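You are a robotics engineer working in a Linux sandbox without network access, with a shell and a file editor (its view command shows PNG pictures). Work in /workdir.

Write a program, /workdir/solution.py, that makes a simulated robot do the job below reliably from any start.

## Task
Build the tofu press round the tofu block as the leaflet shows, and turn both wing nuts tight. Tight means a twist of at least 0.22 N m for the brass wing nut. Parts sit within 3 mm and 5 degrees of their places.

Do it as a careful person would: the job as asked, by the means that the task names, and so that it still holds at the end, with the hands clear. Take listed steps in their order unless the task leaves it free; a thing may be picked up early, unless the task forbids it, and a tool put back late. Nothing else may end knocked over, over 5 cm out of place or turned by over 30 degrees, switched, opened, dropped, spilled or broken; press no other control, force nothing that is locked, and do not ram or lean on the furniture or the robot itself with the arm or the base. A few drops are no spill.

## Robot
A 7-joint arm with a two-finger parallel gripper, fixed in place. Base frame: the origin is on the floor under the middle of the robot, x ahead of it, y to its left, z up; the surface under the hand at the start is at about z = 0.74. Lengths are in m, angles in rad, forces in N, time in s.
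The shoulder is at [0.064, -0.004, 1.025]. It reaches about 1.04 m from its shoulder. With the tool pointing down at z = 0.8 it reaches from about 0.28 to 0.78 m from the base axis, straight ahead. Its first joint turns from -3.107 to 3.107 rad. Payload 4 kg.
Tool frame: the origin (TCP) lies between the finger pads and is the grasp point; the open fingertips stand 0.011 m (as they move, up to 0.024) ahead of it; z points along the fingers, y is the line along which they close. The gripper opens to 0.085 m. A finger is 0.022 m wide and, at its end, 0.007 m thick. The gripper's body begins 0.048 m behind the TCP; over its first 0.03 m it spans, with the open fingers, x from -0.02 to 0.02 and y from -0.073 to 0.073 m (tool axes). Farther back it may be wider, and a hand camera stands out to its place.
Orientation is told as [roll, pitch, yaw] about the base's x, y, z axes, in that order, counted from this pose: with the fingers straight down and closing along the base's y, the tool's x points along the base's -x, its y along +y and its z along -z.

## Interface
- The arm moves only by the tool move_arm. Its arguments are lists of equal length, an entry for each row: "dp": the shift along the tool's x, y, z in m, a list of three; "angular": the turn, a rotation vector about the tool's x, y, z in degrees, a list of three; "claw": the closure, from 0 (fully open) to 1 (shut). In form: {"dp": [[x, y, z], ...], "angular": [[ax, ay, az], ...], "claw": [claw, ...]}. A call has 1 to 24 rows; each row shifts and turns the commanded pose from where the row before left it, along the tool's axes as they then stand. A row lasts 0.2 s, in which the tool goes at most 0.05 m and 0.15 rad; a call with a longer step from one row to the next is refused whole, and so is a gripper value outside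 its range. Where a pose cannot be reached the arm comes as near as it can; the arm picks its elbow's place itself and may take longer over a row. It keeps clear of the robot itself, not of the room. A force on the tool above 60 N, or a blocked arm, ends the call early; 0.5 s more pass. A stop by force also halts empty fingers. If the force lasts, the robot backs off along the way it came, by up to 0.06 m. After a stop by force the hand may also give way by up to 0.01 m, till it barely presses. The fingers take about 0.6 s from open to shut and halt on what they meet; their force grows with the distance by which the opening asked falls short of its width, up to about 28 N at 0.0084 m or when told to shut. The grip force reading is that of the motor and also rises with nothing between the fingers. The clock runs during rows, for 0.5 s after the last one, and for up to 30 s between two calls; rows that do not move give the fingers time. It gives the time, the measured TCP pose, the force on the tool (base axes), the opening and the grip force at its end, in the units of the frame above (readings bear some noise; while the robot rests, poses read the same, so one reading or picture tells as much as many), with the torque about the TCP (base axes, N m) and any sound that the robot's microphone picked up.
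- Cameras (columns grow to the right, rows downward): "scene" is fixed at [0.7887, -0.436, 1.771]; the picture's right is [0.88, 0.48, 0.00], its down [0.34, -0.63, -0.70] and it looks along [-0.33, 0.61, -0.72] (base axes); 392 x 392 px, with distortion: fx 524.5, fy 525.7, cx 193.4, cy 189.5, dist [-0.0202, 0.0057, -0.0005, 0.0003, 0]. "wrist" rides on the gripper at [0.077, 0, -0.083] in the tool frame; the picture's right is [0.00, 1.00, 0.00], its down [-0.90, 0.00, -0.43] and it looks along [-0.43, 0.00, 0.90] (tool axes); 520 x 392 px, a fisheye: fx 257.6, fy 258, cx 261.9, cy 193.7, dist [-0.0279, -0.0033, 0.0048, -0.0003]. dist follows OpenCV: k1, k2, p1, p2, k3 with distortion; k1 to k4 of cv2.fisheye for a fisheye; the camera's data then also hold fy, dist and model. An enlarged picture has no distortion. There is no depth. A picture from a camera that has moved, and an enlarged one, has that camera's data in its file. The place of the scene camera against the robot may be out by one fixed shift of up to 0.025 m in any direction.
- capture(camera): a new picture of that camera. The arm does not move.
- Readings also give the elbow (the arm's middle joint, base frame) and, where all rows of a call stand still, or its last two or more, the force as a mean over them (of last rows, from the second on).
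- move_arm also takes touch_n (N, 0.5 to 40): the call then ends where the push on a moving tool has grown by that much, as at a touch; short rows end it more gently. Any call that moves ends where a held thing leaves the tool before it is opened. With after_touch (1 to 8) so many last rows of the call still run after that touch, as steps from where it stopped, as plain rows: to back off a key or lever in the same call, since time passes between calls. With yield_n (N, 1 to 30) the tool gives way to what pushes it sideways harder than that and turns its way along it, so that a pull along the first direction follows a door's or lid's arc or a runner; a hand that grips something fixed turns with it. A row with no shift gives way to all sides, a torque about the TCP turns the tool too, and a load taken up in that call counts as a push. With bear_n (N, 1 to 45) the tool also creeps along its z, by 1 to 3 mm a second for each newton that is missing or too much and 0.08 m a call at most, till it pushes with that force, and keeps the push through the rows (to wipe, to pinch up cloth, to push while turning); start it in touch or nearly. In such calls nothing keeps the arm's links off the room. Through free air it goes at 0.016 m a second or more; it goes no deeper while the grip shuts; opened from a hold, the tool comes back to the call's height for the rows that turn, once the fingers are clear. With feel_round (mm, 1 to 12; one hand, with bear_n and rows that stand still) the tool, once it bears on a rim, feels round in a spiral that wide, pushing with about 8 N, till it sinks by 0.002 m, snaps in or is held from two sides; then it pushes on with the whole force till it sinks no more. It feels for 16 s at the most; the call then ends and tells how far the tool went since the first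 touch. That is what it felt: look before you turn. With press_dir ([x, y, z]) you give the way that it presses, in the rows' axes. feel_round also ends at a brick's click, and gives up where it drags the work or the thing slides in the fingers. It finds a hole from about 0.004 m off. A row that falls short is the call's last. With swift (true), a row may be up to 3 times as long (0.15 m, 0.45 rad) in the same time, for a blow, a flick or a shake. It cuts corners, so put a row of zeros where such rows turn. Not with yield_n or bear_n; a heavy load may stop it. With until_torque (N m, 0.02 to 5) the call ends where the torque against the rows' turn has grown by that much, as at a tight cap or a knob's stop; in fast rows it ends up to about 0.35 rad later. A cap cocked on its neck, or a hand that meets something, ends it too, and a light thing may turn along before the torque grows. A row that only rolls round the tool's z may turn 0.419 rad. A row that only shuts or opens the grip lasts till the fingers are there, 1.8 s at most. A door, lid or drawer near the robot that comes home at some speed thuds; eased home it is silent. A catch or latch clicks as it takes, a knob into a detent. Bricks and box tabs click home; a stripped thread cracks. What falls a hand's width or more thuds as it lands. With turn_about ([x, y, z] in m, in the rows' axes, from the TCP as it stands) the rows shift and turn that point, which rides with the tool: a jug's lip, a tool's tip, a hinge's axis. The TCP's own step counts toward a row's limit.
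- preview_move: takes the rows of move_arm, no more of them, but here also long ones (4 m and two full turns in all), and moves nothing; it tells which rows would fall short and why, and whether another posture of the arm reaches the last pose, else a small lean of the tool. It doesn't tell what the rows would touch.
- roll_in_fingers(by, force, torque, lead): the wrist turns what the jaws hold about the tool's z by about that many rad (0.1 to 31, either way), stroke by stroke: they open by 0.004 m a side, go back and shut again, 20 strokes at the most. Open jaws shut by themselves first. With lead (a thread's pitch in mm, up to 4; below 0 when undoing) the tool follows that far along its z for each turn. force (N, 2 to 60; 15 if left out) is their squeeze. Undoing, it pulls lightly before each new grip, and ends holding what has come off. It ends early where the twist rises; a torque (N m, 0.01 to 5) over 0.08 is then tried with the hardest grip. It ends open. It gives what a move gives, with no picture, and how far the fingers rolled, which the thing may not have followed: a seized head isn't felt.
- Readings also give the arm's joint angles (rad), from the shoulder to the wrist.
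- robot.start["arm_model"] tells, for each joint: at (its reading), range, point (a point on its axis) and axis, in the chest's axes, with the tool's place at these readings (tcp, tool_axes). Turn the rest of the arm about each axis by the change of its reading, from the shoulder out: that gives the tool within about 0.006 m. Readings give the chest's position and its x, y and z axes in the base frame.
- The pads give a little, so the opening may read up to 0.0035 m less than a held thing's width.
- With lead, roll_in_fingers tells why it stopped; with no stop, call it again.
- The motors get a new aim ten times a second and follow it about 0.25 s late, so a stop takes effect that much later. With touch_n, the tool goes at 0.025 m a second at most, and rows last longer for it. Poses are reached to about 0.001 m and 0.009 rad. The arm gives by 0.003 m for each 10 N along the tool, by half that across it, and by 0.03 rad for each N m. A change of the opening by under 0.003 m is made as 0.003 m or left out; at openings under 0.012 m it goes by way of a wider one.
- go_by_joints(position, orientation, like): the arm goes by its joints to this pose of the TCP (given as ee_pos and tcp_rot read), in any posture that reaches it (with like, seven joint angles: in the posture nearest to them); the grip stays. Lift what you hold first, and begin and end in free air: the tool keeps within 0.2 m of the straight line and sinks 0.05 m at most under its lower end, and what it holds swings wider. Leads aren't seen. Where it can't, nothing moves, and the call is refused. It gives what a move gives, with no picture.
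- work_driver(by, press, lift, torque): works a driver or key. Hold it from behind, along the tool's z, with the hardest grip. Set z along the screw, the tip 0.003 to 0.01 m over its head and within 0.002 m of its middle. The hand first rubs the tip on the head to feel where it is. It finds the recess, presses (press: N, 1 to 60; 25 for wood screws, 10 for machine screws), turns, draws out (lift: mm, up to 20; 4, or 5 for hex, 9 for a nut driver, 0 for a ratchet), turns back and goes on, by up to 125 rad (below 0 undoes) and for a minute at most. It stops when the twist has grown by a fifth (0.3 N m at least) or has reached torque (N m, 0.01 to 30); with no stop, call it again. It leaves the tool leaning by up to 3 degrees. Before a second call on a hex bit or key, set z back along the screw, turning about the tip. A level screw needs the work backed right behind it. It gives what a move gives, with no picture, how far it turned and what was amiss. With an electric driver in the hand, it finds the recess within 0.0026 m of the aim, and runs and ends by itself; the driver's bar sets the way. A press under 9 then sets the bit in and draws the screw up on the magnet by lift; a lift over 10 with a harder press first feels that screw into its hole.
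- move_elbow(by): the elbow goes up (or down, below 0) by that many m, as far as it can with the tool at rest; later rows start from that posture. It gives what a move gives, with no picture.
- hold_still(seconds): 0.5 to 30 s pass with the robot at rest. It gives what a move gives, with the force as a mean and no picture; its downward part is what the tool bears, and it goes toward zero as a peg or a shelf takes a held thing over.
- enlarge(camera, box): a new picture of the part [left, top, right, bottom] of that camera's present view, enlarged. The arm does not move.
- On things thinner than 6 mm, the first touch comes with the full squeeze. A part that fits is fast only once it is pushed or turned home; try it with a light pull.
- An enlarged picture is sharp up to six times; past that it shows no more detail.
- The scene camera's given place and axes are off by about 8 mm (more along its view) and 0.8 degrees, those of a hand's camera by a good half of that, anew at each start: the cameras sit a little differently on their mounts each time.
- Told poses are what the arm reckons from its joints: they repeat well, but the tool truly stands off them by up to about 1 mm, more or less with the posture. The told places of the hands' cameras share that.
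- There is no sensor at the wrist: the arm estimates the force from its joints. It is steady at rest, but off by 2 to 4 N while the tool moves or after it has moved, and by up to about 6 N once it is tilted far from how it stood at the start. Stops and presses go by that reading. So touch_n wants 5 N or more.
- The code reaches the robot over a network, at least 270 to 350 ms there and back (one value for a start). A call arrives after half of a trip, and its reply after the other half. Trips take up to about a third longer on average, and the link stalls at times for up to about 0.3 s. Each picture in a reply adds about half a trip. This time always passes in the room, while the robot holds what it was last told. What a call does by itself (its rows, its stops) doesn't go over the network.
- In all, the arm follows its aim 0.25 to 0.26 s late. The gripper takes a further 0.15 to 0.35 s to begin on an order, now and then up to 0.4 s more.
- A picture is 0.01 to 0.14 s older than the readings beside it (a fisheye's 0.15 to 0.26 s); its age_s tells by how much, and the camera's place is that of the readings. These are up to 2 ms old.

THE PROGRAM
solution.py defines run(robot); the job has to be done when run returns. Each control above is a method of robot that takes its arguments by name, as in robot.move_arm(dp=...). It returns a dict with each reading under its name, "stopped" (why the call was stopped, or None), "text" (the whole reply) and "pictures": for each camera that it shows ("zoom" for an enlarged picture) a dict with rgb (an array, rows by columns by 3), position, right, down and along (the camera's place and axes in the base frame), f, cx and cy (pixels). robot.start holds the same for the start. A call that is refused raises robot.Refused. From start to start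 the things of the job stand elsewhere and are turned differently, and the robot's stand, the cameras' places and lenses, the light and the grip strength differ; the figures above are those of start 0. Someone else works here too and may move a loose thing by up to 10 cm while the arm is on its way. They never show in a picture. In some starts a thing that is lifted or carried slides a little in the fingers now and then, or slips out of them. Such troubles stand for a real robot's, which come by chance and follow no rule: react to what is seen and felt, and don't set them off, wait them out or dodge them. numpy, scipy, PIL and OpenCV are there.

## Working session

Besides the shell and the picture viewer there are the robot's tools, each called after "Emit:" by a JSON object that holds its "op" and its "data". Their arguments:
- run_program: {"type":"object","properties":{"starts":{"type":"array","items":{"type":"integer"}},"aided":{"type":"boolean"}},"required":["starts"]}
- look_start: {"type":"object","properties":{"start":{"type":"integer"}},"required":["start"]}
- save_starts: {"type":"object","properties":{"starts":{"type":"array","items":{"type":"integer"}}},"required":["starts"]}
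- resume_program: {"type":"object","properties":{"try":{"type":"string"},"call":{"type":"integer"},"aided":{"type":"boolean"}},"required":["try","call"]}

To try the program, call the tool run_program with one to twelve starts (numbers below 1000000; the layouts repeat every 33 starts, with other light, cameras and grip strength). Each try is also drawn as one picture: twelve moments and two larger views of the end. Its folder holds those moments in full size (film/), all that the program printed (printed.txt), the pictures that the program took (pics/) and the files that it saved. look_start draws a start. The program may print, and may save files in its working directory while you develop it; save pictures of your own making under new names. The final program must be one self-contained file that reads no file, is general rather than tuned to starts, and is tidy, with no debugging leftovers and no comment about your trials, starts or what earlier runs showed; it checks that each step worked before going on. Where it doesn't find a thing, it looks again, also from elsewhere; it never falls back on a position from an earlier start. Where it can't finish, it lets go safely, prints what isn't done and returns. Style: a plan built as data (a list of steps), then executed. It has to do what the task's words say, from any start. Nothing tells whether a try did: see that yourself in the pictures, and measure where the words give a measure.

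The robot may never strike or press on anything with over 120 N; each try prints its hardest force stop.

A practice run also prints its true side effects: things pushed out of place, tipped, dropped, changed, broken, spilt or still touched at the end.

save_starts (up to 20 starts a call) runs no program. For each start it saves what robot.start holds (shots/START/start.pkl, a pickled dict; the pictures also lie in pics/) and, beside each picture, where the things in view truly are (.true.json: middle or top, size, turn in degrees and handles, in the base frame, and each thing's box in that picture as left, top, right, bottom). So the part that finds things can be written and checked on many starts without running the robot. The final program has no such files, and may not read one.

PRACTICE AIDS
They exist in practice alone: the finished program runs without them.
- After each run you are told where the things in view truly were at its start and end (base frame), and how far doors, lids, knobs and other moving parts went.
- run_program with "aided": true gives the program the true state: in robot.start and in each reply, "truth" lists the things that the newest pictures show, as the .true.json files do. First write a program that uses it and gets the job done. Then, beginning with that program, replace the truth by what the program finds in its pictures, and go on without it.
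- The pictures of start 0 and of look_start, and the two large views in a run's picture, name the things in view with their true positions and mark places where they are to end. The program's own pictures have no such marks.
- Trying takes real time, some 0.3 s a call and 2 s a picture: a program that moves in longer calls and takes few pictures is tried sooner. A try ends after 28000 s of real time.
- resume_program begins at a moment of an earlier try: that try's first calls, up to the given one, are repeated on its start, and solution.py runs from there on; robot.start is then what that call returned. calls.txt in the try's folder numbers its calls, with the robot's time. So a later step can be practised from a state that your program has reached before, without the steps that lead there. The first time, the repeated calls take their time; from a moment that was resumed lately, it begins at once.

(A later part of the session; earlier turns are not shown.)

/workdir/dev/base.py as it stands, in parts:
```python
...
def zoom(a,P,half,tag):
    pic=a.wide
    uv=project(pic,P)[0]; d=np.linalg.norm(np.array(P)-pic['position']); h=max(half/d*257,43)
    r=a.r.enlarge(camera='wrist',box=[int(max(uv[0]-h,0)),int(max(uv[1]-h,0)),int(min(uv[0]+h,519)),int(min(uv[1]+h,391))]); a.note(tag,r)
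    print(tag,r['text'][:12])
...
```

Emit:
{"op": "run_program", "data": {"starts": [6602,6933,7264,7596,7930,8262,8594,8925,9257,9588]}}

```text
start 6602: the program ran to its end; ended at 2607 s after 1146 calls; force stops 0; side effects: none; picture: runs/066_start6602/film.png
truly, at the start (base frame, m): steel press bed middle [0.417, 0.099, 0.805], turned 116.0 degrees; slatted drain board middle [0.601, 0.104, 0.747], turned -107.0 degrees; firm tofu block middle [0.411, -0.133, 0.765], turned -120.0 degrees; long side board middle [0.57, 0.385, 0.78], turned -124.0 degrees; long side board middle [0.612, 0.357, 0.78], turned -124.0 degrees; short end board middle [0.487, 0.441, 0.776], turned -124.0 degrees; short end board middle [0.529, 0.413, 0.776], turned -124.0 degrees; press lid middle [0.357, -0.296, 0.755], turned -29.0 degrees; dark cross bar middle [0.591, -0.147, 0.747], turned 80.0 degrees; brass wing nut middle [0.348, 0.27, 0.749], turned -104.0 degrees; brass wing nut middle [0.301, 0.436, 0.749], turned 60.0 degrees; blue tofu dish middle [0.411, -0.133, 0.745], turned -117.0 degrees; leaflet middle [0.794, 0.058, 0.873], turned -91.0 degrees
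truly, at the end (base frame, m): steel press bed middle [0.417, 0.099, 0.805], turned 115.0 degrees; firm tofu block middle [0.417, 0.098, 0.792], turned -64.0 degrees; long side board middle [0.45, 0.114, 0.788], turned 116.0 degrees; long side board middle [0.385, 0.083, 0.788], turned 116.0 degrees; short end board middle [0.441, 0.05, 0.792], turned -154.0 degrees; short end board middle [0.394, 0.147, 0.792], turned -154.0 degrees; press lid middle [0.417, 0.098, 0.828], turned -64.0 degrees; dark cross bar middle [0.418, 0.1, 0.851], turned 115.0 degrees; brass wing nut middle [0.379, 0.179, 0.87], turned 35.0 degrees; brass wing nut middle [0.455, 0.02, 0.87], turned 4.0 degrees; board rack middle [0.549, 0.399, 0.749], turned -124.0 degrees; blue tofu dish middle [0.412, -0.133, 0.745], turned -117.0 degrees
A wing nut is down on the bar with a twist of 0.86 N m.
A wing nut is down on the bar with a twist of 0.81 N m.
The press is built and both wing nuts are tight.

start 6933: the simulator could not run this start; take another

start 7264: the program ran to its end; ended at 3115 s after 1341 calls; force stops 0; side effects: none; picture: runs/066_start7264/film.png
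truly, at the start (base frame, m): steel press bed middle [0.466, 0.148, 0.805], turned -102.0 degrees; slatted drain board middle [0.32, 0.054, 0.747], turned 180.0 degrees; firm tofu block middle [0.299, -0.092, 0.765], turned -99.0 degrees; long side board middle [0.508, 0.377, 0.78], turned -107.0 degrees; long side board middle [0.556, 0.362, 0.78], turned -107.0 degrees; short end board middle [0.412, 0.406, 0.776], turned -107.0 degrees; short end board middle [0.46, 0.391, 0.776], turned -107.0 degrees; press lid middle [0.464, -0.095, 0.755], turned -100.0 degrees; dark cross bar middle [0.595, -0.139, 0.747], turned -98.0 degrees; brass wing nut middle [0.429, 0.598, 0.749], turned 68.0 degrees; brass wing nut middle [0.283, 0.145, 0.749], turned 0.0 degrees; blue tofu dish middle [0.299, -0.092, 0.745], turned -96.0 degrees
truly, at the end (base frame, m): steel press bed middle [0.465, 0.148, 0.805], turned -102.0 degrees; long side board middle [0.43, 0.156, 0.788], turned -102.0 degrees; long side board middle [0.5, 0.141, 0.788], turned -102.0 degrees; short end board middle [0.476, 0.201, 0.792], turned 168.0 degrees; short end board middle [0.454, 0.096, 0.792], turned 168.0 degrees; press lid middle [0.465, 0.149, 0.828], turned 78.0 degrees; dark cross bar middle [0.465, 0.149, 0.851], turned 77.0 degrees; brass wing nut middle [0.446, 0.063, 0.87], turned 38.0 degrees; brass wing nut middle [0.484, 0.234, 0.87], turned -147.0 degrees; leaflet middle [0.764, 0.261, 0.873], turned -79.0 degrees; board rack middle [0.484, 0.384, 0.749], turned -107.0 degrees; blue tofu dish middle [0.299, -0.092, 0.745], turned -96.0 degrees
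While fitting the tofu: the tofu slipped out of the fingers.
A wing nut is down on the bar with a twist of 0.70 N m.
While fitting the second wing nut: the wing nut is not where it was.
While fitting the second wing nut: the wing nut slipped out of the fingers.
While fitting the second wing nut: the wing nut slipped out of the fingers.
A wing nut is down on the bar with a twist of 0.87 N m.
The press is built and both wing nuts are tight.

start 7596: the program ran to its end; ended at 2399 s after 1036 calls; force stops 0; side effects: none; picture: runs/066_start7596/film.png
truly, at the start (base frame, m): steel press bed middle [0.473, 0.081, 0.805], turned -84.0 degrees; slatted drain board middle [0.64, 0.156, 0.747], turned 147.0 degrees; firm tofu block middle [0.408, -0.161, 0.765], turned -117.0 degrees; long side board middle [0.563, 0.329, 0.78], turned -99.0 degrees; long side board middle [0.612, 0.321, 0.78], turned -99.0 degrees; short end board middle [0.464, 0.345, 0.776], turned -99.0 degrees; short end board middle [0.513, 0.337, 0.776], turned -99.0 degrees; press lid middle [0.49, -0.417, 0.755], turned -92.0 degrees; dark cross bar middle [0.666, -0.321, 0.747], turned 146.0 degrees; brass wing nut middle [0.332, 0.092, 0.749], turned 101.0 degrees; brass wing nut middle [0.318, 0.328, 0.749], turned -97.0 degrees; board rack middle [0.538, 0.333, 0.749], turned -99.0 degrees
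truly, at the end (base frame, m): steel press bed middle [0.473, 0.081, 0.805], turned -85.0 degrees; firm tofu block middle [0.473, 0.082, 0.792], turned -85.0 degrees; long side board middle [0.509, 0.085, 0.788], turned -85.0 degrees; long side board middle [0.437, 0.079, 0.788], turned -85.0 degrees; short end board middle [0.478, 0.028, 0.792], turned -175.0 degrees; short end board middle [0.468, 0.136, 0.792], turned -175.0 degrees; press lid middle [0.473, 0.082, 0.828], turned 95.0 degrees; dark cross bar middle [0.474, 0.081, 0.851], turned -85.0 degrees; brass wing nut middle [0.466, 0.169, 0.87], turned 49.0 degrees; brass wing nut middle [0.481, -0.006, 0.87], turned 18.0 degrees; board rack middle [0.538, 0.333, 0.749], turned -99.0 degrees; blue tofu dish middle [0.408, -0.161, 0.745], turned -114.0 degrees; leaflet middle [0.834, 0.056, 0.873], turned -84.0 degrees
A wing nut is down on the bar with a twist of 0.67 N m.
A wing nut is down on the bar with a twist of 0.82 N m.
The press is built and both wing nuts are tight.

start 7930: the program ran to its end; ended at 2387 s after 1059 calls; force stops 0; side effects: none; picture: runs/066_start7930/film.png
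truly, at the start (base frame, m): steel press bed middle [0.468, 0.04, 0.805], turned 108.0 degrees; slatted drain board middle [0.27, 0.077, 0.747], turned -72.0 degrees; firm tofu block middle [0.346, -0.31, 0.765], turned -109.0 degrees; long side board middle [0.567, 0.266, 0.78], turned -115.0 degrees; long side board middle [0.612, 0.245, 0.78], turned -115.0 degrees; short end board middle [0.476, 0.308, 0.776], turned -115.0 degrees; short end board middle [0.522, 0.287, 0.776], turned -115.0 degrees; press lid middle [0.531, -0.367, 0.755], turned 76.0 degrees; dark cross bar middle [0.597, -0.172, 0.747], turned -86.0 degrees; brass wing nut middle [0.306, -0.133, 0.749], turned 150.0 degrees; brass wing nut middle [0.263, 0.365, 0.749], turned -144.0 degrees; board rack middle [0.544, 0.277, 0.749], turned -115.0 degrees
truly, at the end (base frame, m): steel press bed middle [0.467, 0.041, 0.805], turned 107.0 degrees; firm tofu block middle [0.468, 0.041, 0.792], turned -73.0 degrees; long side board middle [0.501, 0.052, 0.788], turned 107.0 degrees; long side board middle [0.432, 0.03, 0.788], turned 107.0 degrees; short end board middle [0.482, -0.01, 0.792], turned -163.0 degrees; short end board middle [0.45, 0.093, 0.792], turned -163.0 degrees; press lid middle [0.468, 0.041, 0.828], turned 107.0 degrees; dark cross bar middle [0.468, 0.041, 0.851], turned -73.0 degrees; brass wing nut middle [0.493, -0.044, 0.87], turned 3.0 degrees; brass wing nut middle [0.441, 0.125, 0.87], turned 37.0 degrees; board rack middle [0.544, 0.277, 0.749], turned -115.0 degrees; leaflet middle [0.794, 0.046, 0.873], turned -89.0 degrees
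A wing nut is down on the bar with a twist of 0.59 N m.
A wing nut is down on the bar with a twist of 0.72 N m.
The press is built and both wing nuts are tight.

start 8262: the simulator could not run this start; take another

start 8594: the program did not end by itself; ended at 103 s after 51 calls; force stops 0; side effects: none; picture: runs/066_start8594/film.png
truly, at the start (base frame, m): steel press bed middle [0.393, 0.127, 0.805], turned 9.0 degrees; slatted drain board middle [0.596, -0.302, 0.747], turned 119.0 degrees; firm tofu block middle [0.363, -0.083, 0.765], turned -95.0 degrees; long side board middle [0.5, 0.374, 0.78], turned -66.0 degrees; long side board middle [0.546, 0.395, 0.78], turned -66.0 degrees; short end board middle [0.409, 0.333, 0.776], turned -66.0 degrees; short end board middle [0.455, 0.353, 0.776], turned -66.0 degrees; press lid middle [0.303, -0.245, 0.755], turned -152.0 degrees; dark cross bar middle [0.575, 0.081, 0.747], turned 111.0 degrees; brass wing nut middle [0.658, 0.388, 0.749], turned -126.0 degrees; brass wing nut middle [0.296, 0.346, 0.749], turned 115.0 degrees; board rack middle [0.478, 0.364, 0.749], turned -66.0 degrees
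truly, at the end (base frame, m): steel press bed middle [0.393, 0.127, 0.805], turned 9.0 degrees; slatted drain board middle [0.596, -0.302, 0.747], turned 119.0 degrees; firm tofu block middle [0.363, -0.083, 0.765], turned -95.0 degrees; long side board middle [0.5, 0.374, 0.78], turned -66.0 degrees; long side board middle [0.546, 0.395, 0.78], turned -66.0 degrees; short end board middle [0.409, 0.333, 0.776], turned -66.0 degrees; short end board middle [0.455, 0.353, 0.776], turned -66.0 degrees; press lid middle [0.303, -0.245, 0.755], turned -152.0 degrees; dark cross bar middle [0.575, 0.081, 0.747], turned 111.0 degrees; brass wing nut middle [0.658, 0.388, 0.749], turned -126.0 degrees; brass wing nut middle [0.296, 0.346, 0.749], turned 115.0 degrees; blue tofu dish middle [0.363, -0.083, 0.745], turned -92.0 degrees; board rack middle [0.478, 0.364, 0.749], turned -66.0 degrees

start 8925: the program ran to its end; ended at 2548 s after 1123 calls; force stops 0; side effects: none; picture: runs/066_start8925/film.png
truly, at the start (base frame, m): steel press bed middle [0.337, 0.305, 0.805], turned 171.0 degrees; slatted drain board middle [0.522, 0.448, 0.747], turned -165.0 degrees; firm tofu block middle [0.502, 0.144, 0.765], turned -42.0 degrees; long side board middle [0.335, 0.666, 0.78], turned -47.0 degrees; long side board middle [0.371, 0.701, 0.78], turned -47.0 degrees; short end board middle [0.262, 0.598, 0.776], turned -47.0 degrees; short end board middle [0.298, 0.632, 0.776], turned -47.0 degrees; press lid middle [0.706, 0.068, 0.755], turned -46.0 degrees; dark cross bar middle [0.732, 0.253, 0.747], turned -16.0 degrees; brass wing nut middle [0.261, 0.46, 0.749], turned -153.0 degrees; brass wing nut middle [0.104, 0.503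, 0.749], turned 16.0 degrees; blue tofu dish middle [0.502, 0.144, 0.745], turned -39.0 degrees
truly, at the end (base frame, m): steel press bed middle [0.337, 0.305, 0.805], turned 171.0 degrees; long side board middle [0.343, 0.34, 0.788], turned -9.0 degrees; long side board middle [0.332, 0.269, 0.788], turned 171.0 degrees; short end board middle [0.391, 0.297, 0.792], turned -99.0 degrees; short end board middle [0.284, 0.313, 0.792], turned 81.0 degrees; press lid middle [0.337, 0.304, 0.828], turned -9.0 degrees; dark cross bar middle [0.338, 0.305, 0.851], turned -9.0 degrees; brass wing nut middle [0.424, 0.291, 0.87], turned 76.0 degrees; brass wing nut middle [0.25, 0.318, 0.87], turned -114.0 degrees; board rack middle [0.317, 0.649, 0.749], turned -47.0 degrees; blue tofu dish middle [0.502, 0.144, 0.745], turned -39.0 degrees
While fitting the first wing nut: the wing nut slipped out of the fingers.
While fitting the first wing nut: the wing nut slipped out of the fingers.
A wing nut is down on the bar with a twist of 0.74 N m.
While fitting the second wing nut: the wing nut is not where it was.
A wing nut is down on the bar with a twist of 0.70 N m.
The press is built and both wing nuts are tight.

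start 9257: the simulator could not run this start; take another

start 9588: the simulator could not run this start; take another
```

```bash
cd /workdir && ls runs | grep '^066' && ls -la --time-style=full-iso runs/066_start8594 && echo '--- printed' && cat runs/066_start8594/printed.txt && echo '--- calls' && tail -8 runs/066_start8594/calls.txt && echo '--- calls of another' && sed -n 44,58p runs/066_start7930/calls.txt; ls -la --time-style=full-iso runs/066_*/printed.txt; free -m; nproc; df -h /workdir /tmp; cat /sys/fs/cgroup/memory.max /sys/fs/cgroup/memory.peak /sys/fs/cgroup/memory.events 2>/dev/null
```

```text
066_start6602
066_start6933
066_start7264
066_start7596
066_start7930
066_start8262
066_start8594
066_start8925
066_start9257
066_start9588
total 1320
drwxr-xr-x   4 agent agent    4096 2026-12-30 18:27:48.860980438 +0000 .
drwxr-xr-x 134 agent agent    4096 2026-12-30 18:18:47.704957613 +0000 ..
-rw-r--r--   1 agent agent     966 1970-01-01 00:00:00.000000000 +0000 calls.txt
drwxr-xr-x   2 agent agent    4096 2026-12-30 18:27:48.372980417 +0000 film
-rw-r--r--   1 agent agent 1215101 1970-01-01 00:00:00.000000000 +0000 film.png
drwxr-xr-x   2 agent agent    4096 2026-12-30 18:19:46.714596724 +0000 pics
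-rw-r--r--   1 agent agent       0 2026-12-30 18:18:22.101130024 +0000 printed.txt
-rw-r--r--   1 agent agent  111610 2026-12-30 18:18:21.808253415 +0000 solution.py
--- printed
--- calls
44 92.4 s move_arm
45 92.7 s capture
46 93.2 s enlarge
47 96.8 s move_arm
48 100.3 s move_arm
49 101.7 s move_arm
50 102.0 s capture
51 102.4 s enlarge
--- calls of another
44 89.9 s capture
45 90.4 s enlarge
46 95.9 s move_arm
47 97.3 s move_arm
48 99.3 s go_by_joints
49 100.7 s move_arm
50 101.0 s capture
51 101.4 s enlarge
52 102.9 s move_arm
53 107.8 s move_arm
54 112.4 s move_arm
55 117.0 s move_arm
56 118.6 s move_arm
57 121.8 s go_by_joints
58 123.7 s move_arm
-rw-r--r-- 1 agent agent 161 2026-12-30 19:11:03.845089890 +0000 runs/066_start6602/printed.txt
-rw-r--r-- 1 agent agent   0 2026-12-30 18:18:47.579659218 +0000 runs/066_start6933/printed.txt
-rw-r--r-- 1 agent agent 443 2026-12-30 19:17:54.041107191 +0000 runs/066_start7264/printed.txt
-rw-r--r-- 1 agent agent 161 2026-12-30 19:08:41.377083881 +0000 runs/066_start7596/printed.txt
-rw-r--r-- 1 agent agent 161 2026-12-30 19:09:12.453085192 +0000 runs/066_start7930/printed.txt
-rw-r--r-- 1 agent agent   0 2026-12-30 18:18:48.064957628 +0000 runs/066_start8262/printed.txt
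-rw-r--r-- 1 agent agent   0 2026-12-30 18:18:22.101130024 +0000 runs/066_start8594/printed.txt
-rw-r--r-- 1 agent agent 380 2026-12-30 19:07:24.057080620 +0000 runs/066_start8925/printed.txt
-rw-r--r-- 1 agent agent   0 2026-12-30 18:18:22.284434365 +0000 runs/066_start9257/printed.txt
-rw-r--r-- 1 agent agent   0 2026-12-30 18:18:33.369117344 +0000 runs/066_start9588/printed.txt
               total        used        free      shared  buff/cache   available
Mem:            3987         363        3681          13         133        3624
Swap:              0           0           0
2
Filesystem      Size  Used Avail Use% Mounted on
/dev/vda        252G   20G   62G  25% /
/dev/vda        252G   20G   62G  25% /
```

View /workdir/runs/066_start8594/film.png

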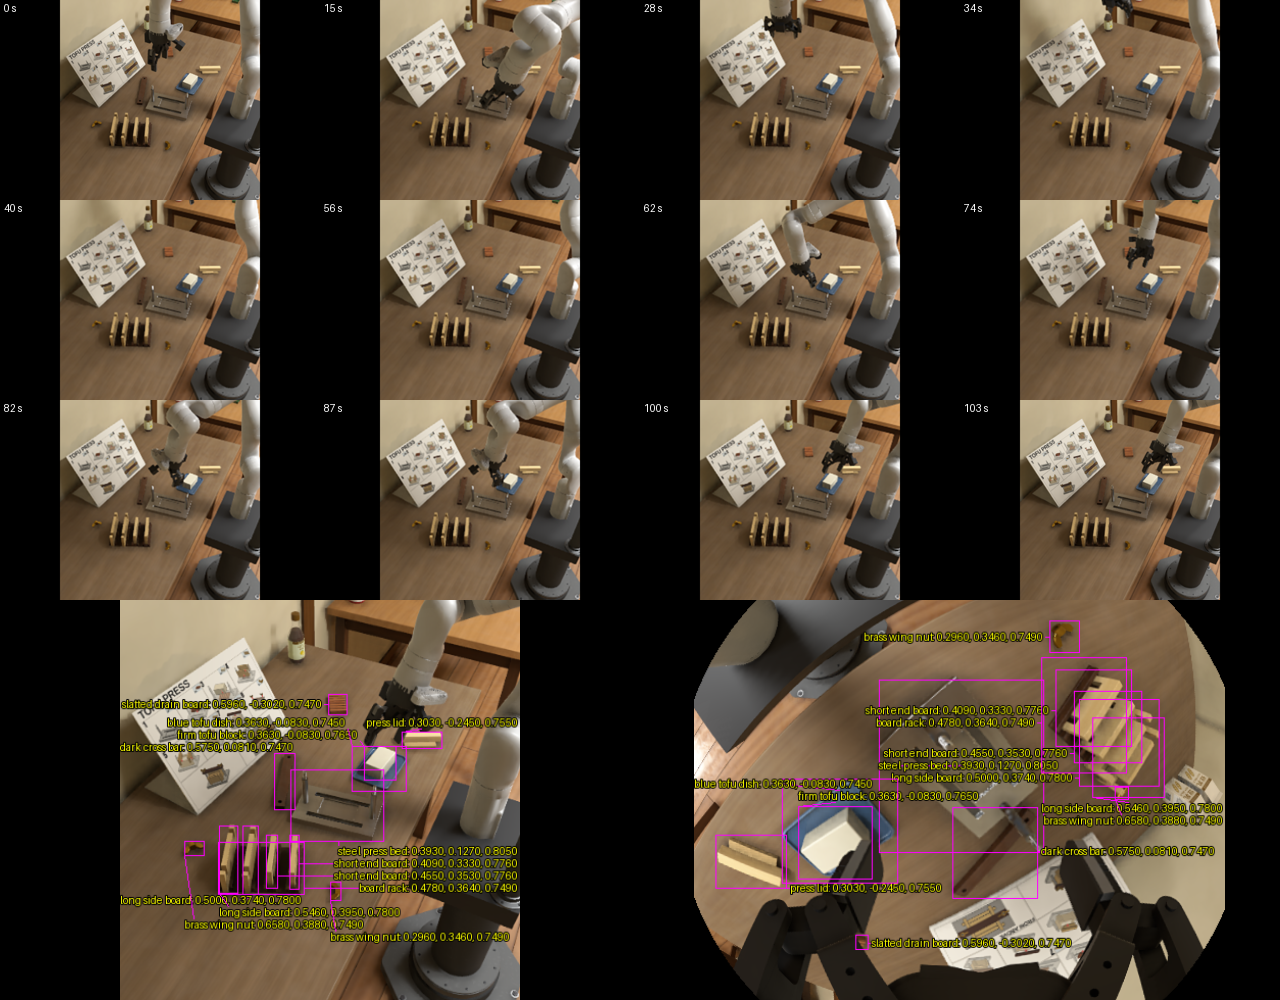

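```bash
cd /workdir && cat src/c_find.py
```

```text
# ---------------------------------------------------------------- finding things

# Brightness, redness and yellowness against the table's, in shade and in light.
MATERIALS = {
    "table": ((-0.35, 0.02, 0.03), (0.2, -0.02, -0.03)),
    "steel": ((-0.5, -0.08, -0.08), (0.1, -0.1, -0.12)),
    "white": ((0.3, -0.13, -0.13), (0.85, -0.17, -0.16)),
    "blue": ((-0.6, -0.25, -0.3), (0.1, -0.45, -0.5)),
    "brass": ((-0.3, 0.07, 0.35), (-0.5, 0.16, 0.95)),
    "pale wood": ((-0.4, 0.05, 0.19), (0.7, -0.08, 0.02)),
    "red wood": ((-0.35, 0.25, 0.16), (0.0, 0.22, 0.12)),
    "dark wood": ((-0.3, 0.13, 0.04), (-1.6, 0.1, 0.07)),
}
CAMERA_PLAY = sigmas(4, 4, 8, 0.5, 0.5, 0.5)
FOUND = 0.6
TINT_SPREAD = np.array([0.2, 0.035, 0.05], np.float32)


def tints(rgb):
    light = np.log(rgb + 12)
    return np.stack([light.mean(-1), light[..., 0] - light[..., 1], light[..., 1] - light[..., 2]], -1)


def square(middle, half, count):
    """A grid of points on the table."""
    steps = np.linspace(-half, half, count)
    x, y = np.meshgrid(middle[0] + steps, middle[1] + steps, indexing="ij")
    return np.stack([x, y, np.full_like(x, TABLE_Z)], -1)


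def table_tint(samples, guess):
    """The middle of the samples that have about the guessed hue."""
    for _ in range(3):
        alike = norm((samples - guess)[:, 1:]) < 0.045
        guess = np.median(samples[alike], axis=0) if alike.any() else guess
    return guess


class Relief:
    """A map of the heights of the things on the table, each grown by a margin."""
    CELL, HALF = 2.5 * MM, 1.25

    def __init__(self, things, margin=4 * MM):
        self.spots = square((0, 0), self.HALF, round(2 * self.HALF / self.CELL) + 1)[..., :2]
        self.heights = np.full(self.spots.shape[:2], TABLE_Z)
        for thing in things:
            if thing.pose is not None and not thing.held:
                corners = apply(thing.pose, thing.shape.corners)
                low, high = self.cells(np.array([corners.min(0) - 3 * margin, corners.max(0) + 3 * margin]))
                area = np.s_[low[0]:high[0] + 1, low[1]:high[1] + 1]
                tops = [prism.tops(thing.pose, self.spots[area], margin) for prism in thing.shape.prisms]
                self.heights[area] = np.max(tops + [self.heights[area]], axis=0)

    def cells(self, points):
        return np.clip(np.rint((points[..., :2] + self.HALF) / self.CELL).astype(int), 0, len(self.heights) - 1)

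    def under(self, points):
        cells = self.cells(points)
        return self.heights[cells[..., 0], cells[..., 1]]

    def clears(self, points):
        return (points[..., 2] > self.under(points) - 1e-4).all(-1)

    def free_spots(self, middle, rim, near, count=8):
        """Roomy places well inside the rim and within easy reach of the arm, each with a toll."""
        spots = self.spots[::4, ::4]
        room = ndimage.distance_transform_edt(self.heights[::4, ::4] <= TABLE_Z) * 4 * self.CELL
        usable = (abs(norm(spots - middle) - 0.48) < 0.14) & (inside(rim, spots) > 0) & (room > 0.035)
        room = np.clip(np.minimum(room, inside(rim, spots) + 0.05), 0.01, 0.13)
        tolls = np.where(usable, 0.25 / room + 4 * norm(spots - near[:2]), np.inf)
        while count and tolls.min() < np.inf:
            best = np.unravel_index(np.argmin(tolls), tolls.shape)
            yield spots[best], tolls[best]
            tolls[norm(spots - spots[best]) < 0.08] = np.inf
            count -= 1


def inside(rim, points):
    """How far points lie inside a convex rim, seen from above."""
    return -(points[..., :2] @ rim[:, :2].T + rim[:, 2]).max(-1)


class Overhead:
    """A view thrown onto the table top, with the materials and the edges in it marked."""
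    SIZE = 440

    def __init__(self, view, table, load=None):
        self.view, self.eye = view, view.eye[:3, 3]
        axis, lens = view.eye[:3, 2], view.lens
        distance = (TABLE_Z - self.eye[2]) / axis[2]
        half = distance * min(0.6 * lens["rgb"].shape[1] / lens["f"], 1)
        spots = square(self.eye + distance * axis, half, self.SIZE)
        self.corner, self.cell = spots[0, 0, :2], 2 * half / (self.SIZE - 1)
        self.seen = view.sees(spots.reshape(-1, 3), [load] if load else []).reshape(spots.shape[:2])
        self.seen &= unit(self.eye - spots)[..., 2] > 0.55
        self.seen[[0, -1]] = self.seen[:, [0, -1]] = False
        pixels = view.pixels(spots)
        tint = tints(view.sample(view.rgb, pixels))
        tint = (tint - table_tint(tint[self.seen][::7], table).astype(np.float32)) / TINT_SPREAD
        likeness = {}
        for name, ends in MATERIALS.items():
            shade, light = np.array(ends, np.float32) / TINT_SPREAD
            along = np.clip((tint - shade) @ (light - shade) / norm(light - shade) ** 2, 0, 1)
            likeness[name] = (2 + ((tint - shade - along[..., None] * (light - shade)) ** 2).sum(-1)) ** -3
        total = sum(likeness.values()) + 20 ** -3
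        self.materials = {name: (value / total * self.seen).astype(np.float16) for name, value in likeness.items()}
        tone = view.sample(view.tone, pixels)
        dx, dy = np.gradient(tone, axis=(0, 1))
        power = (dx ** 2 + dy ** 2).sum(-1)
        crest = (power / (ndimage.maximum_filter(power, 3) + 1e-6)) ** 3 * self.seen / (power + 1.5)
        self.edges = np.dstack([(dy ** 2 - dx ** 2).sum(-1) * crest, -2 * (dx * dy).sum(-1) * crest])

    def shadow(self, points):
        """Where in the grid the rays through these points meet the table."""
        stretch = (self.eye[2] - TABLE_Z) / np.maximum(self.eye[2] - points[..., 2:], 0.02)
        return (self.eye[:2] - self.corner + (points[..., :2] - self.eye[:2]) * stretch) / self.cell

    def pick(self, image, points):
        cells = np.clip(self.shadow(points) + 0.5, 0, self.SIZE - 1).astype(int)
        return image[cells[..., 0], cells[..., 1]]

    def evidence(self, kind, known, blur):
        """Maps of what is seen, of the kind's material and of the way that edges run.

        Known things count less; a thing that is not a part lies under them, so they hide it.
        """
        novel = np.ones(self.seen.shape, np.float32)
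        for thing in known:
            for prism in thing.shape.prisms:
                corners = self.shadow(apply(thing.pose, prism.corners))[:, ::-1]
                cv2.fillConvexPoly(novel, cv2.convexHull(np.rint(corners).astype(np.int32)),
                                   0.6 if kind.grips and thing.kind is not LEAFLET_STAND else 0)
        sigma, seen = max(blur / self.cell, 0.8), self.seen & (novel > 0)
        colour = cv2.GaussianBlur(self.materials[kind.material] * novel, (0, 0), sigma)
        edges = cv2.GaussianBlur(self.edges, (0, 0), sigma) * 1.6 * sigma
        edges *= (novel / np.maximum(norm(edges), 1))[..., None]
        return np.dstack([seen, colour * seen, edges])


def table_rim(overheads):
    """The table top's outline, as the lines that bound it."""
    spots = square((0, 0), 1.1, 221)
    seen = sum(o.pick(o.seen, spots).astype(int) for o in overheads)
    table = sum(o.pick(o.materials["table"], spots) for o in overheads)
    patches, _ = ndimage.label(ndimage.binary_opening(table > np.maximum(0.6 * seen, 1.1), iterations=2))
    sizes = np.bincount(patches[patches > 0], minlength=2)
    if sizes.max() < 300:
        raise Trouble("the table cannot be made out")
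    return ConvexHull(spots[(sizes > 0.1 * sizes.max())[patches]][:, :2]).equations


class Search:
    """Guesses many poses for a thing, rests them on what is known, and improves the best of them."""

    def __init__(self, kind, overheads, things, random, habit):
        self.kind, self.overheads, self.random, self.habit = kind, overheads, random, habit
        self.known = [t for t in things if t.pose is not None and not t.held]
        self.relief = Relief(self.known if kind.grips else [], 0)
        self.relief.heights = ndimage.minimum_filter(self.relief.heights, 3)
        if any(t.kind is kind.stand and t.pose is None for t in things):
            self.relief.heights = np.maximum(self.relief.heights, TABLE_Z + kind.stand.shape.prisms[0].corners[-1, 2])
        shape = kind.shape
        core = random.uniform(shape.low, shape.high, (3000, 3))
        self.core = core[shape.distance(core) < -MM][:40]
        self.marks = random.choice(len(shape.points), 150, replace=False, p=shape.lengths / shape.lengths.sum())
        self.grain = np.clip(norm(shape.size) / 30, 3 * MM, 7 * MM)

    def focus(self, blur):
        self.maps = [o.evidence(self.kind, self.known, blur) for o in self.overheads]

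    def rested(self, poses):
        points = spread(poses, self.kind.shape.points[self.marks])
        poses[:, 2, 3] += (self.relief.under(points) - points[..., 2]).max(1)
        return poses

    def scores(self, poses, count=150):
        shape, marks = self.kind.shape, self.marks[:count]
        points, core = spread(poses, shape.points[marks]), spread(poses, self.core[:count // 3])
        tangents = spread(poses, shape.tangents[marks]) - poses[:, None, :3, 3]
        sums = np.zeros((4, len(poses)))
        for overhead, maps in zip(self.overheads, self.maps):
            colour = overhead.pick(maps, core)
            rows = colour[..., 0].any(1)
            eyes = np.einsum("ni,nij->nj", overhead.eye - poses[rows, :3, 3], poses[rows, :3, :3])
            a, b = (eyes @ n[marks].T - (n * shape.points)[marks].sum(1) for n in (shape.first, shape.second))
            edge, away = overhead.pick(maps, points[rows]), points[rows] - overhead.eye
            x, y = np.moveaxis(tangents[rows, :, :2] - away[..., :2] * tangents[rows, :, 2:] / away[..., 2:], -1, 0)
            outline, crease = edge[..., 0] * (a * b < 0), edge[..., 0] * ((a > 0) & (b > 0) & ~shape.smooth[marks])
            agreement = (edge[..., 2] * (x * x - y * y) + edge[..., 3] * 2 * x * y) / (x * x + y * y + 0.05)
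            sums[:2] += colour[..., 1].mean(1), colour[..., 0].mean(1)
            sums[2:, rows] += ((outline + CREASE * crease) * agreement).mean(1), outline.mean(1)
        usual = poses[:, 2, :3] @ self.kind.rests[0][2, :3] > 0.98
        return 0.6 * sums[0] / (sums[1] + 0.3) + sums[2] / (sums[3] + 0.15) + self.habit * usual

    def guesses(self, spots, count, tumbled):
        """Poses that cover places where the thing's material is seen from several sides."""
        rise = self.random.uniform(0, min(self.kind.shape.size[2], 0.04), len(spots))
        seeds = np.c_[spots[:, :2], self.relief.under(spots) + rise]
        seen, colour = sum(o.pick(maps, seeds)[:, :2] for o, maps in zip(self.overheads, self.maps)).T
        chance = (colour / (seen + 0.5)).astype(float) ** 4 * (seeds[:, 2] < TABLE_Z + 0.17) + 1e-12
        seeds = seeds[self.random.choice(len(seeds), count, p=chance / chance.sum())]
        poses = np.array(self.kind.rests)[self.random.integers(len(self.kind.rests), size=count)]
        if tumbled:
            poses[:, :3, :3] = Rotation.from_quat(self.random.normal(size=(count, 4))).as_matrix()
        poses = self.turned(poses, self.random.uniform(-np.pi, np.pi, (count, 1)) * [0, 0, 1])
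        anchors = self.core[self.random.integers(len(self.core), size=count)]
        poses[:, :3, 3] = seeds - np.einsum("nij,nj->ni", poses[:, :3, :3], anchors)
        return self.rested(poses)

    def turned(self, poses, turns):
        """The poses, each turned about the thing's middle."""
        moved = poses.copy()
        moved[:, :3, :3] = Rotation.from_rotvec(turns).as_matrix() @ poses[:, :3, :3]
        moved[:, :3, 3] += (poses - moved)[:, :3, :3] @ self.kind.shape.middle
        return moved

    def fittest(self, poses, scores, count, crowding):
        """The best poses, though not too many that are alike."""
        order = np.argsort(-scores)[:5 * count]
        x, z = poses[order, :3, 0], poses[order, :3, 2]
        traits = np.c_[spread(poses[order], self.kind.shape.middle[None])[:, 0] / (3 * self.grain),
                       1.5 * z, 2 * (x[:, :, None] * x[:, None]).reshape(-1, 9)]
        rivals = np.tril(cdist(traits, traits) < 1, -1).sum(1)
        return poses[order[np.argsort(crowding * np.sqrt(rivals) - scores[order])[:count]]]

    def best(self, spots, tumbled):
        """A few different poses that fit well."""
        self.focus(self.grain)
        poses = self.guesses(spots, 12000 if tumbled else 5000, tumbled)
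        scores = np.concatenate([self.scores(part, 60) for part in np.array_split(poses, 6)])
        for keep, stride in ((250, 1.5), (80, 0.8), (30, 0.4), (15, 0.2)):
            poses = self.fittest(poses, scores, keep, 0.06)
            self.focus(min(stride, 1) * self.grain)
            scores, broods = self.scores(poses), 600 // keep
            for _ in range(8 if tumbled else 4):
                steps = self.random.normal(size=(keep * broods, 5)) * self.random.random((keep * broods, 5))
                steps *= 2 * stride * self.grain
                turns = steps[:, 2:] * [2 * tumbled, 2 * tumbled, 1] * 3 / norm(self.kind.shape.size)
                young = self.turned(np.repeat(poses, broods, axis=0), turns)
                young[:, :2, 3] += steps[:, :2]
                fitness = self.scores(self.rested(young)).reshape(keep, broods)
                better = fitness.max(1) > scores
                poses[better] = young.reshape(keep, broods, 4, 4)[better, fitness.argmax(1)[better]]
                scores = np.maximum(scores, fitness.max(1))
        return self.fittest(poses, scores, 4, 1)


def locate(thing, overheads, things, spots, random, tumbled=False, hints=()):
    """Gives a thing the pose that fits the views best; tells the share of its outline found there."""
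    thing.pose = None
    search, views = Search(thing.kind, overheads, things, random, 0.02 if tumbled else 0.1), [o.view for o in overheads]
    guesses = [(T, bool(thing.kind.grips)) for T in hints] + [(T, False) for T in search.best(spots, False)]
    if tumbled and thing.kind.grips:
        guesses += [(T, True) for T in search.best(spots, True)]
    shape, results = thing.shape, []
    for guess, free in guesses:
        thing.shape, thing.pose = shape, guess
        play = sigmas(3, 3, 3, 5, 5, 5) if free else in_plane(guess[2, :3], 3, 0.5, 3, 0.3)
        share = fit(views, {thing: play}, things, reaches=(4, 3, 2, 1.2, 0.8))[thing][0]
        if thing.squeezed:
            share = gauge(views, thing, things)
        results.append((share + search.scores(thing.pose[None])[0] - 0.04 * free, thing.shape, thing.pose))
        note("    cand", thing.name, free, results[-1][0], share, tw(thing.pose))
    merit, thing.shape, thing.pose = max(results, key=lambda result: result[0])
    if thing.kind.reversible and thing.pose[2, 2] < 0:
        nudge(thing, np.r_[0, 0, 0, np.pi, 0, 0])
    return merit


def calibrate(views, thing, things):
    """Finds the camera's error from views of one thing from several sides."""
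    camera, guess, sightings = views[0].camera, thing.pose, []
    for view in views:
        thing.pose = guess
        if view.sees(apply(guess, thing.shape.points)).mean() < 0.8:
            continue
        sweep([view], thing, things, [sigmas(14, 0, 0, 0, 0, 0), sigmas(0, 14, 0, 0, 0, 0), sigmas(0, 0, 0, 0, 0, 3)])
        share = fit([view], {thing: sigmas(5, 5, 5, 0.5, 0.5, 2)}, things, reaches=(5, 4, 3, 2, 1.2, 0.8))[thing][0]
        note("  sighting", share, tw(inv(guess) @ thing.pose))
        if share > 0.4:
            sightings.append((view.tool @ camera.mount, inv(view.eye) @ thing.pose))
    if len(sightings) < 4:
        raise Trouble(f"the {thing.name} cannot be made out")

    def poses(x):
        return pose(x[:3], x[3:6]), on_table(*guess[:2, 3] + x[6:8], heading(guess) + x[8])

    def misses(x):
        error, place = poses(x)
        corners = thing.shape.corners[::2]
        gaps = [apply(eye @ error @ seen, corners) - apply(place, corners) for eye, seen in sightings]
        return np.r_[np.ravel(gaps) / MM, x[:6] / CAMERA_PLAY]

    camera.error, thing.pose = poses(least_squares(misses, np.zeros(9), loss="soft_l1", x_scale=MM).x)
    note("  coarse", tw(camera.error))
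    for reaches in ((3, 2, 1.5, 1), (2, 1.2, 0.8, 0.6, 0.5)):
        share = fit(views, {thing: sigmas(2, 2, 0.1, 0.03, 0.03, 1)}, things, CAMERA_PLAY, reaches)[thing][0]
    note("  fine", tw(camera.error), share)
    if share < FOUND:
        raise Trouble("the hand camera's error cannot be measured")
```

```bash
cd /workdir && ls runs/066_start8594/pics | tr '\n' ' '; echo; ls shots | head -40 | tr '\n' ' '; echo; cat runs/066_start8594/pics/006_wrist.json; echo; cat runs/066_start8594/pics/000_scene.json; echo; python3 -c "
import cv2,glob
print([cv2.imread(p).shape for p in sorted(glob.glob('runs/066_start8594/pics/*zoom.png'))])"; cat src/a_geom.py
```

```text
000_scene.json 000_scene.png 000_wrist.json 000_wrist.png 006_wrist.json 006_wrist.png 010_wrist.json 010_wrist.png 016_wrist.json 016_wrist.png 020_wrist.json 020_wrist.png 026_wrist.json 026_wrist.png 030_wrist.json 030_wrist.png 036_wrist.json 036_wrist.png 037_zoom.json 037_zoom.png 045_wrist.json 045_wrist.png 046_zoom.json 046_zoom.png 052_wrist.json 052_wrist.png 054_zoom.json 054_zoom.png 057_wrist.json 057_wrist.png 059_zoom.json 059_zoom.png 064_wrist.json 064_wrist.png 065_zoom.json 065_zoom.png 
0 1 10 11 12 13 14 15 16 17 18 19 2 20 21 22 23 24 25 26 27 28 29 3 30 31 32 4 5 6 7 8 9 
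{"position": [0.2758, 0.4209, 1.2644], "right": [-0.3666, -0.9304, 0.0021], "down": [-0.9262, 0.3651, 0.095], "along": [-0.0891, 0.0329, -0.9954], "f": 257.6, "cx": 261.9, "cy": 193.7, "fy": 258.0, "dist": [-0.0279, -0.0033, 0.0048, -0.0003], "model": "fisheye", "age_s": 0.18}
{"position": [0.0124, 0.9679, 1.7558], "right": [-0.8915, -0.4531, 0.0], "down": [-0.3199, 0.6295, -0.7081], "along": [0.3208, -0.6312, -0.7061], "f": 524.5, "cx": 193.4, "cy": 189.5, "fy": 525.7, "dist": [-0.0202, 0.0057, -0.0005, 0.0003, 0], "model": "radial", "age_s": 0.049}
[(520, 520, 3), (520, 520, 3), (520, 520, 3), (520, 520, 3), (520, 520, 3)]
"""Builds the tofu press as its leaflet shows and turns both wing nuts tight.

Parts are found by colour, then measured by fitting the edges of their shapes to the hand
camera's pictures. The job is the list PLAN at the end of this file; each step is checked.
"""
import collections
import functools
import itertools
from dataclasses import dataclass

import cv2
import numpy as np
from scipy import ndimage
from scipy.optimize import least_squares
from scipy.spatial import ConvexHull
from scipy.spatial.distance import cdist
from scipy.spatial.transform import Rotation

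MM = 1e-3
DEG = np.pi / 180
TABLE_Z = 0.74
WIDEST = 0.0853
UP = np.array([0.0, 0.0, 1.0])


class Trouble(Exception):
    """Something did not go as it should; the step may be tried again."""


# ---------------------------------------------------------------- poses

def pose(shift=(0, 0, 0), turn=(0, 0, 0)):
    """A 4x4 pose from a shift and a rotation vector."""
    T = np.eye(4)
    T[:3, :3] = Rotation.from_rotvec(turn).as_matrix()
    T[:3, 3] = shift
    return T


def shift(x=0.0, y=0.0, z=0.0):
    return pose((x, y, z))


def turn(x=0.0, y=0.0, z=0.0):
    return pose(turn=(x, y, z))


def inv(T):
    out = np.eye(4)
    out[:3, :3] = T[:3, :3].T
    out[:3, 3] = -T[:3, :3].T @ T[:3, 3]
    return out


def apply(T, points):
    return np.asarray(points, float) @ T[:3, :3].T + T[:3, 3]


def spread(poses, points):
    """The points at each of many poses."""
    return points @ poses[:, :3, :3].transpose(0, 2, 1) + poses[:, None, :3, 3]


def twist(T):
    """Shift and rotation vector of a pose, as six numbers."""
    return np.r_[T[:3, 3], Rotation.from_matrix(T[:3, :3]).as_rotvec()]


def norm(v):
    return np.linalg.norm(v, axis=-1)


def unit(v):
    return v / (norm(v)[..., None] + 1e-12)


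def wrap(angle):
    return (angle + np.pi) % (2 * np.pi) - np.pi


def heading(T):
    return np.arctan2(T[1, 0], T[0, 0])


def on_table(x, y, yaw):
    return pose((x, y, TABLE_Z), (0, 0, yaw))


def lifted(T, height):
    return shift(z=height) @ T


SAME = np.eye(4)
DOWN = turn(y=np.pi)
HALF_TURN = turn(z=np.pi)


# ---------------------------------------------------------------- shapes

class Prism:
    """A convex outline drawn out along one axis; a round one shows no edges along its side."""

    def __init__(self, outline, low, high, axis=2, smooth=False):
        outline = np.array(outline, float) * MM
        across = np.eye(3)[[k for k in range(3) if k != axis]]
        along = np.eye(3)[axis]
        ring = outline @ across
        following = np.roll(ring, -1, axis=0)
        sides = unit(np.cross(following - ring, along))
        sides *= np.sign(((ring - ring.mean(0)) * sides).sum(1))[:, None]
        low, high = along * low * MM, along * high * MM
        self.normals = np.vstack([sides, along, -along])
        self.offsets = np.r_[(sides * ring).sum(1), high @ along, -low @ along]
        self.corners = np.vstack([ring + low, ring + high])
        self.edges = []
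        for i in range(len(ring)):
            self.edges += [(ring[i] + high, following[i] + high, sides[i], along, False),
                           (ring[i] + low, following[i] + low, sides[i], -along, False),
                           (ring[i] + low, ring[i] + high, sides[i], sides[i - 1], smooth)]

    def distance(self, points):
        """A lower bound of the distance from the surface, below zero inside."""
        return (points @ self.normals.T - self.offsets).max(-1)

    def hides(self, eye, points, grown=0.0):
        room = self.offsets + grown - self.normals @ eye
        rate = (points - eye) @ self.normals.T
        reach = room / np.where(abs(rate) < 1e-12, 1e-12, rate)
        enter = np.where(rate < 0, reach, 0).max(1)
        leave = np.where(rate >= 0, reach, 1).min(1)
        return np.maximum(enter, 0) < np.minimum(leave, 1)

    def tops(self, T, spots, grown):
        """The height of its top over each spot when it stands at T; zero beside it."""
        normals = self.normals @ T[:3, :3].T
        room = self.offsets + grown + normals @ T[:3, 3] - spots @ normals[:, :2].T
        heights = room / np.where(abs(normals[:, 2]) < 1e-9, 1e-9, normals[:, 2])
        upward = normals[:, 2] > -1e-9
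        top = heights[..., upward].min(-1)
        return np.where(top > heights[..., ~upward].max(-1), top, 0)

    def skin(self, spacing):
        """Points spread over its surface."""
        low, high = self.corners.min(0), self.corners.max(0)
        axes = [np.linspace(a, b, int((b - a) / spacing) + 2) for a, b in zip(low, high)]
        grid = np.stack(np.meshgrid(*axes), -1).reshape(-1, 3)
        edges = [np.linspace(a, b, int(norm(b - a) / spacing) + 2) for a, b, *_ in self.edges]
        return np.vstack([grid[abs(self.distance(grid) + 0.2 * spacing) < 0.21 * spacing]] + edges)


def box(x0, x1, y0, y1, z0, z1):
    return Prism([(x0, y0), (x1, y0), (x1, y1), (x0, y1)], z0, z1)


def circle(x, y, radius, count=32):
    angles = np.arange(count) * 2 * np.pi / count
    return np.c_[x + radius * np.cos(angles), y + radius * np.sin(angles)]


def rod(x, radius, z0, z1):
    return Prism(circle(x, 0, radius), z0, z1, smooth=True)


class Shape:
    """A union of prisms, given in mm, with points sampled along its outer edges.

    The origin is in the middle of the underside. `holes` are (x, radius, z) of the rims of bores,
    `lines` are the x of lines across the top, and `bevel` is the radius of the rounded edges.
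    """

    def __init__(self, prisms, holes=(), lines=(), spacing=3.0, bevel=0.5):
        self.prisms, self.spacing, self.bevel = prisms, spacing * MM, bevel * MM
        corners = np.vstack([p.corners for p in prisms])
        self.low, self.high = corners.min(0), corners.max(0)
        self.middle, self.size = (self.low + self.high) / 2, self.high - self.low
        self.corners = np.array(list(itertools.product(*zip(self.low, self.high))))
        rows = self._samples([edge for p in prisms for edge in p.edges])
        points, first, second = rows[:, :3], rows[:, 6:9], rows[:, 9:12]
        outer = np.ones(len(rows), bool)
        for probe in (first - second, second - first, first + second):
            outer &= self.distance(points + 0.1 * MM * unit(probe)) > 0
        rims = [(np.r_[x * MM, self.low[1], self.high[2]], np.r_[x * MM, self.high[1:]], UP, UP, False) for x in lines]
        for x, radius, z in holes:
            ring = np.c_[circle(x, 0, radius, 16), np.full(16, z)] * MM
            face = np.array([0, 0, np.sign(z * MM - self.high[2] / 4)])
            rims += [(a, b, face, unit(ring.mean(0) - (a + b) / 2), False)
                     for a, b in zip(ring, np.roll(ring, -1, axis=0))]
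        rows = np.vstack([rows[outer]] + ([self._samples(rims)] if rims else []))
        self.points, self.tangents, self.first, self.second = np.split(rows[:, :12], 4, axis=1)
        self.smooth, self.lengths = rows[:, 12] > 0, rows[:, 13]

    def _samples(self, edges):
        rows = []
        for a, b, first, second, smooth in edges:
            length = norm(b - a)
            count = max(1, round(length / self.spacing))
            for t in (np.arange(count) + 0.5) / count:
                rows.append(np.r_[a + t * (b - a), (b - a) / length, first, second, smooth, length / count])
        return np.array(rows)

    def distance(self, points):
        return np.min([p.distance(points) for p in self.prisms], axis=0)

    def hides(self, eye, points, grown=0.0):
        return np.any([p.hides(eye, points, grown) for p in self.prisms], axis=0)


def mirrored(make):
    return [make(-1), make(1)]


def tofu_block(width):
    return Shape([box(-44, 44, -width / 2, width / 2, 0, 40)], bevel=2.0)


def notched_board(half, notch, solid, prongs):
    """A board with two notches 13 mm wide; `solid` and `prongs` are spans of height."""
    return Shape([box(-half, half, -6, 6, *solid), box(6.5 - notch, notch - 6.5, -6, 6, *prongs)]
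                 + mirrored(lambda s: box(s * (notch + 6.5), s * half, -6, 6, *prongs)))


BED_TOP, GROOVE_FLOOR, RECESS_FLOOR, SHOULDER, STUD_TOP, STUD_X = 22, 14, 18, 104, 130.5, 88
WING_SPAN, WING_TIPS = 46 * MM, np.array([0, 0, 18.65 * MM])
WING = [(8, 2.8), (15.7, 6.3), (23, 14.3), (23, 23), (15, 24), (8, 13)]

BED = Shape(
    [box(-105, 105, -62, 62, 0, GROOVE_FLOOR), box(-46.5, 46.5, -26.5, 26.5, GROOVE_FLOOR, RECESS_FLOOR)]
    + mirrored(lambda s: box(-105, 105, s * 42.5, s * 62, GROOVE_FLOOR, BED_TOP))
    + mirrored(lambda s: box(s * 72.5, s * 105, -42.5, 42.5, GROOVE_FLOOR, BED_TOP))
    + mirrored(lambda s: box(s * 46.5, s * 72.5, -29.5, 29.5, GROOVE_FLOOR, BED_TOP))
    + mirrored(lambda s: box(-46.5, 46.5, s * 26.5, s * 29.5, GROOVE_FLOOR, BED_TOP))
    + mirrored(lambda s: rod(s * STUD_X, 7.3, BED_TOP, SHOULDER))
    + mirrored(lambda s: rod(s * STUD_X, 4, SHOULDER, STUD_TOP - 0.6)), bevel=0.8)
DRAIN = Shape([box(-45.5, 45.5, -25.5, 25.5, 0, 14)], bevel=1.2,
              lines=[x + side for x in np.linspace(-34, 34, 6) for side in (-1.6, 1.6)])
TOFU = tofu_block(52)
LONG = notched_board(72, 54, (0, 38), (38, 68))
SHORT = notched_board(54, 36, (30, 60), (0, 30))
LID = Shape([box(-46.5, 46.5, -28.5, 28.5, 0, 8), box(-61, 61, -11, 11, 8, 30)])
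BAR = Shape([box(-104, 104, -14, 14, 0, 14)], holes=[(s * STUD_X, 4.5, z) for s in (-1, 1) for z in (0, 14)])
NUT = Shape([rod(0, 9, 0, 12.5)] + mirrored(lambda s: Prism([(s * x, z) for x, z in WING], -2.5, 2.5, axis=1)),
            holes=[(0, 4.3, 0), (0, 4.3, 12.5)], spacing=1.5)
DISH = Shape([box(-69, 69, -49, 49, 0, 5)] + mirrored(lambda s: box(-68, 68, s * 49, s * 55, 5, 11))
             + mirrored(lambda s: box(s * 69, s * 75, -48, 48, 5, 11)), bevel=2.0)
RACK = Shape([box(-65, 65, -94, 94, 0, 6)]
             + [box(-65, 65, y + s * 6.5, y + s * 13, 6, 18) for y in (-75, -25, 25, 75) for s in (-1, 1)])
LEAFLET = Shape([Prism([(-97, 0), (97, 0), (97, 265)], -210, 210, axis=0)], spacing=8.0)


def fingertip(opening):
    """How far the fingertips stand ahead of the TCP."""
    return np.sqrt(0.0571 ** 2 - (opening / 2 - 0.005) ** 2) * 0.94 - 0.0294


class Hand:
    """The fingers, their links, the gripper's body and its cameras, in the tool frame."""

    def __init__(self, opening):
        y, z = opening / 2 / MM, fingertip(opening) / MM
        pad = [(y, z), (y + 7.5, z), (y + 13, z - 14), (y + 14, z - 44), (y, z - 38)]
        link = [(y + 1, z - 38), (y + 28, z - 43), (y + 34, z - 51), (57 + y / 3, -66), (57, -90), (6, -90)]
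        self.fingers = (mirrored(lambda s: Prism([(s * a, b) for a, b in pad], -11, 11, axis=0))
                        + mirrored(lambda s: Prism([(s * a, b) for a, b in link], -16, 16, axis=0))
                        + [box(-20, 20, -40, 40, -110, -54)])
        self.prisms = self.fingers + [box(56, 104, -20, 20, -119, -74), box(26, 95, -53, 53, -180, -125),
                                      box(-66, -31, -22, 22, -139, -76), box(-44, 44, -44, 44, -330, -100)]
        self.corners = np.vstack([p.corners for p in self.prisms])
        points = np.vstack([p.skin((5 if k < 2 else 10) * MM) for k, p in enumerate(self.prisms)])
        self.points = points[self.distance(points) > -3 * MM]

    def distance(self, points):
        return np.min([p.distance(points) for p in self.prisms], axis=0)


@functools.lru_cache(maxsize=None)
def hand_of_width(millimetres):
    return Hand(millimetres * MM)


def hand(opening):
    return hand_of_width(round(min(opening, WIDEST) / MM))
```

Emit:
{"op": "save_starts", "data": {"starts": [8594]}}

```text
shots/8594: start.pkl, pics/000_scene.true.json, pics/000_wrist.true.json
```

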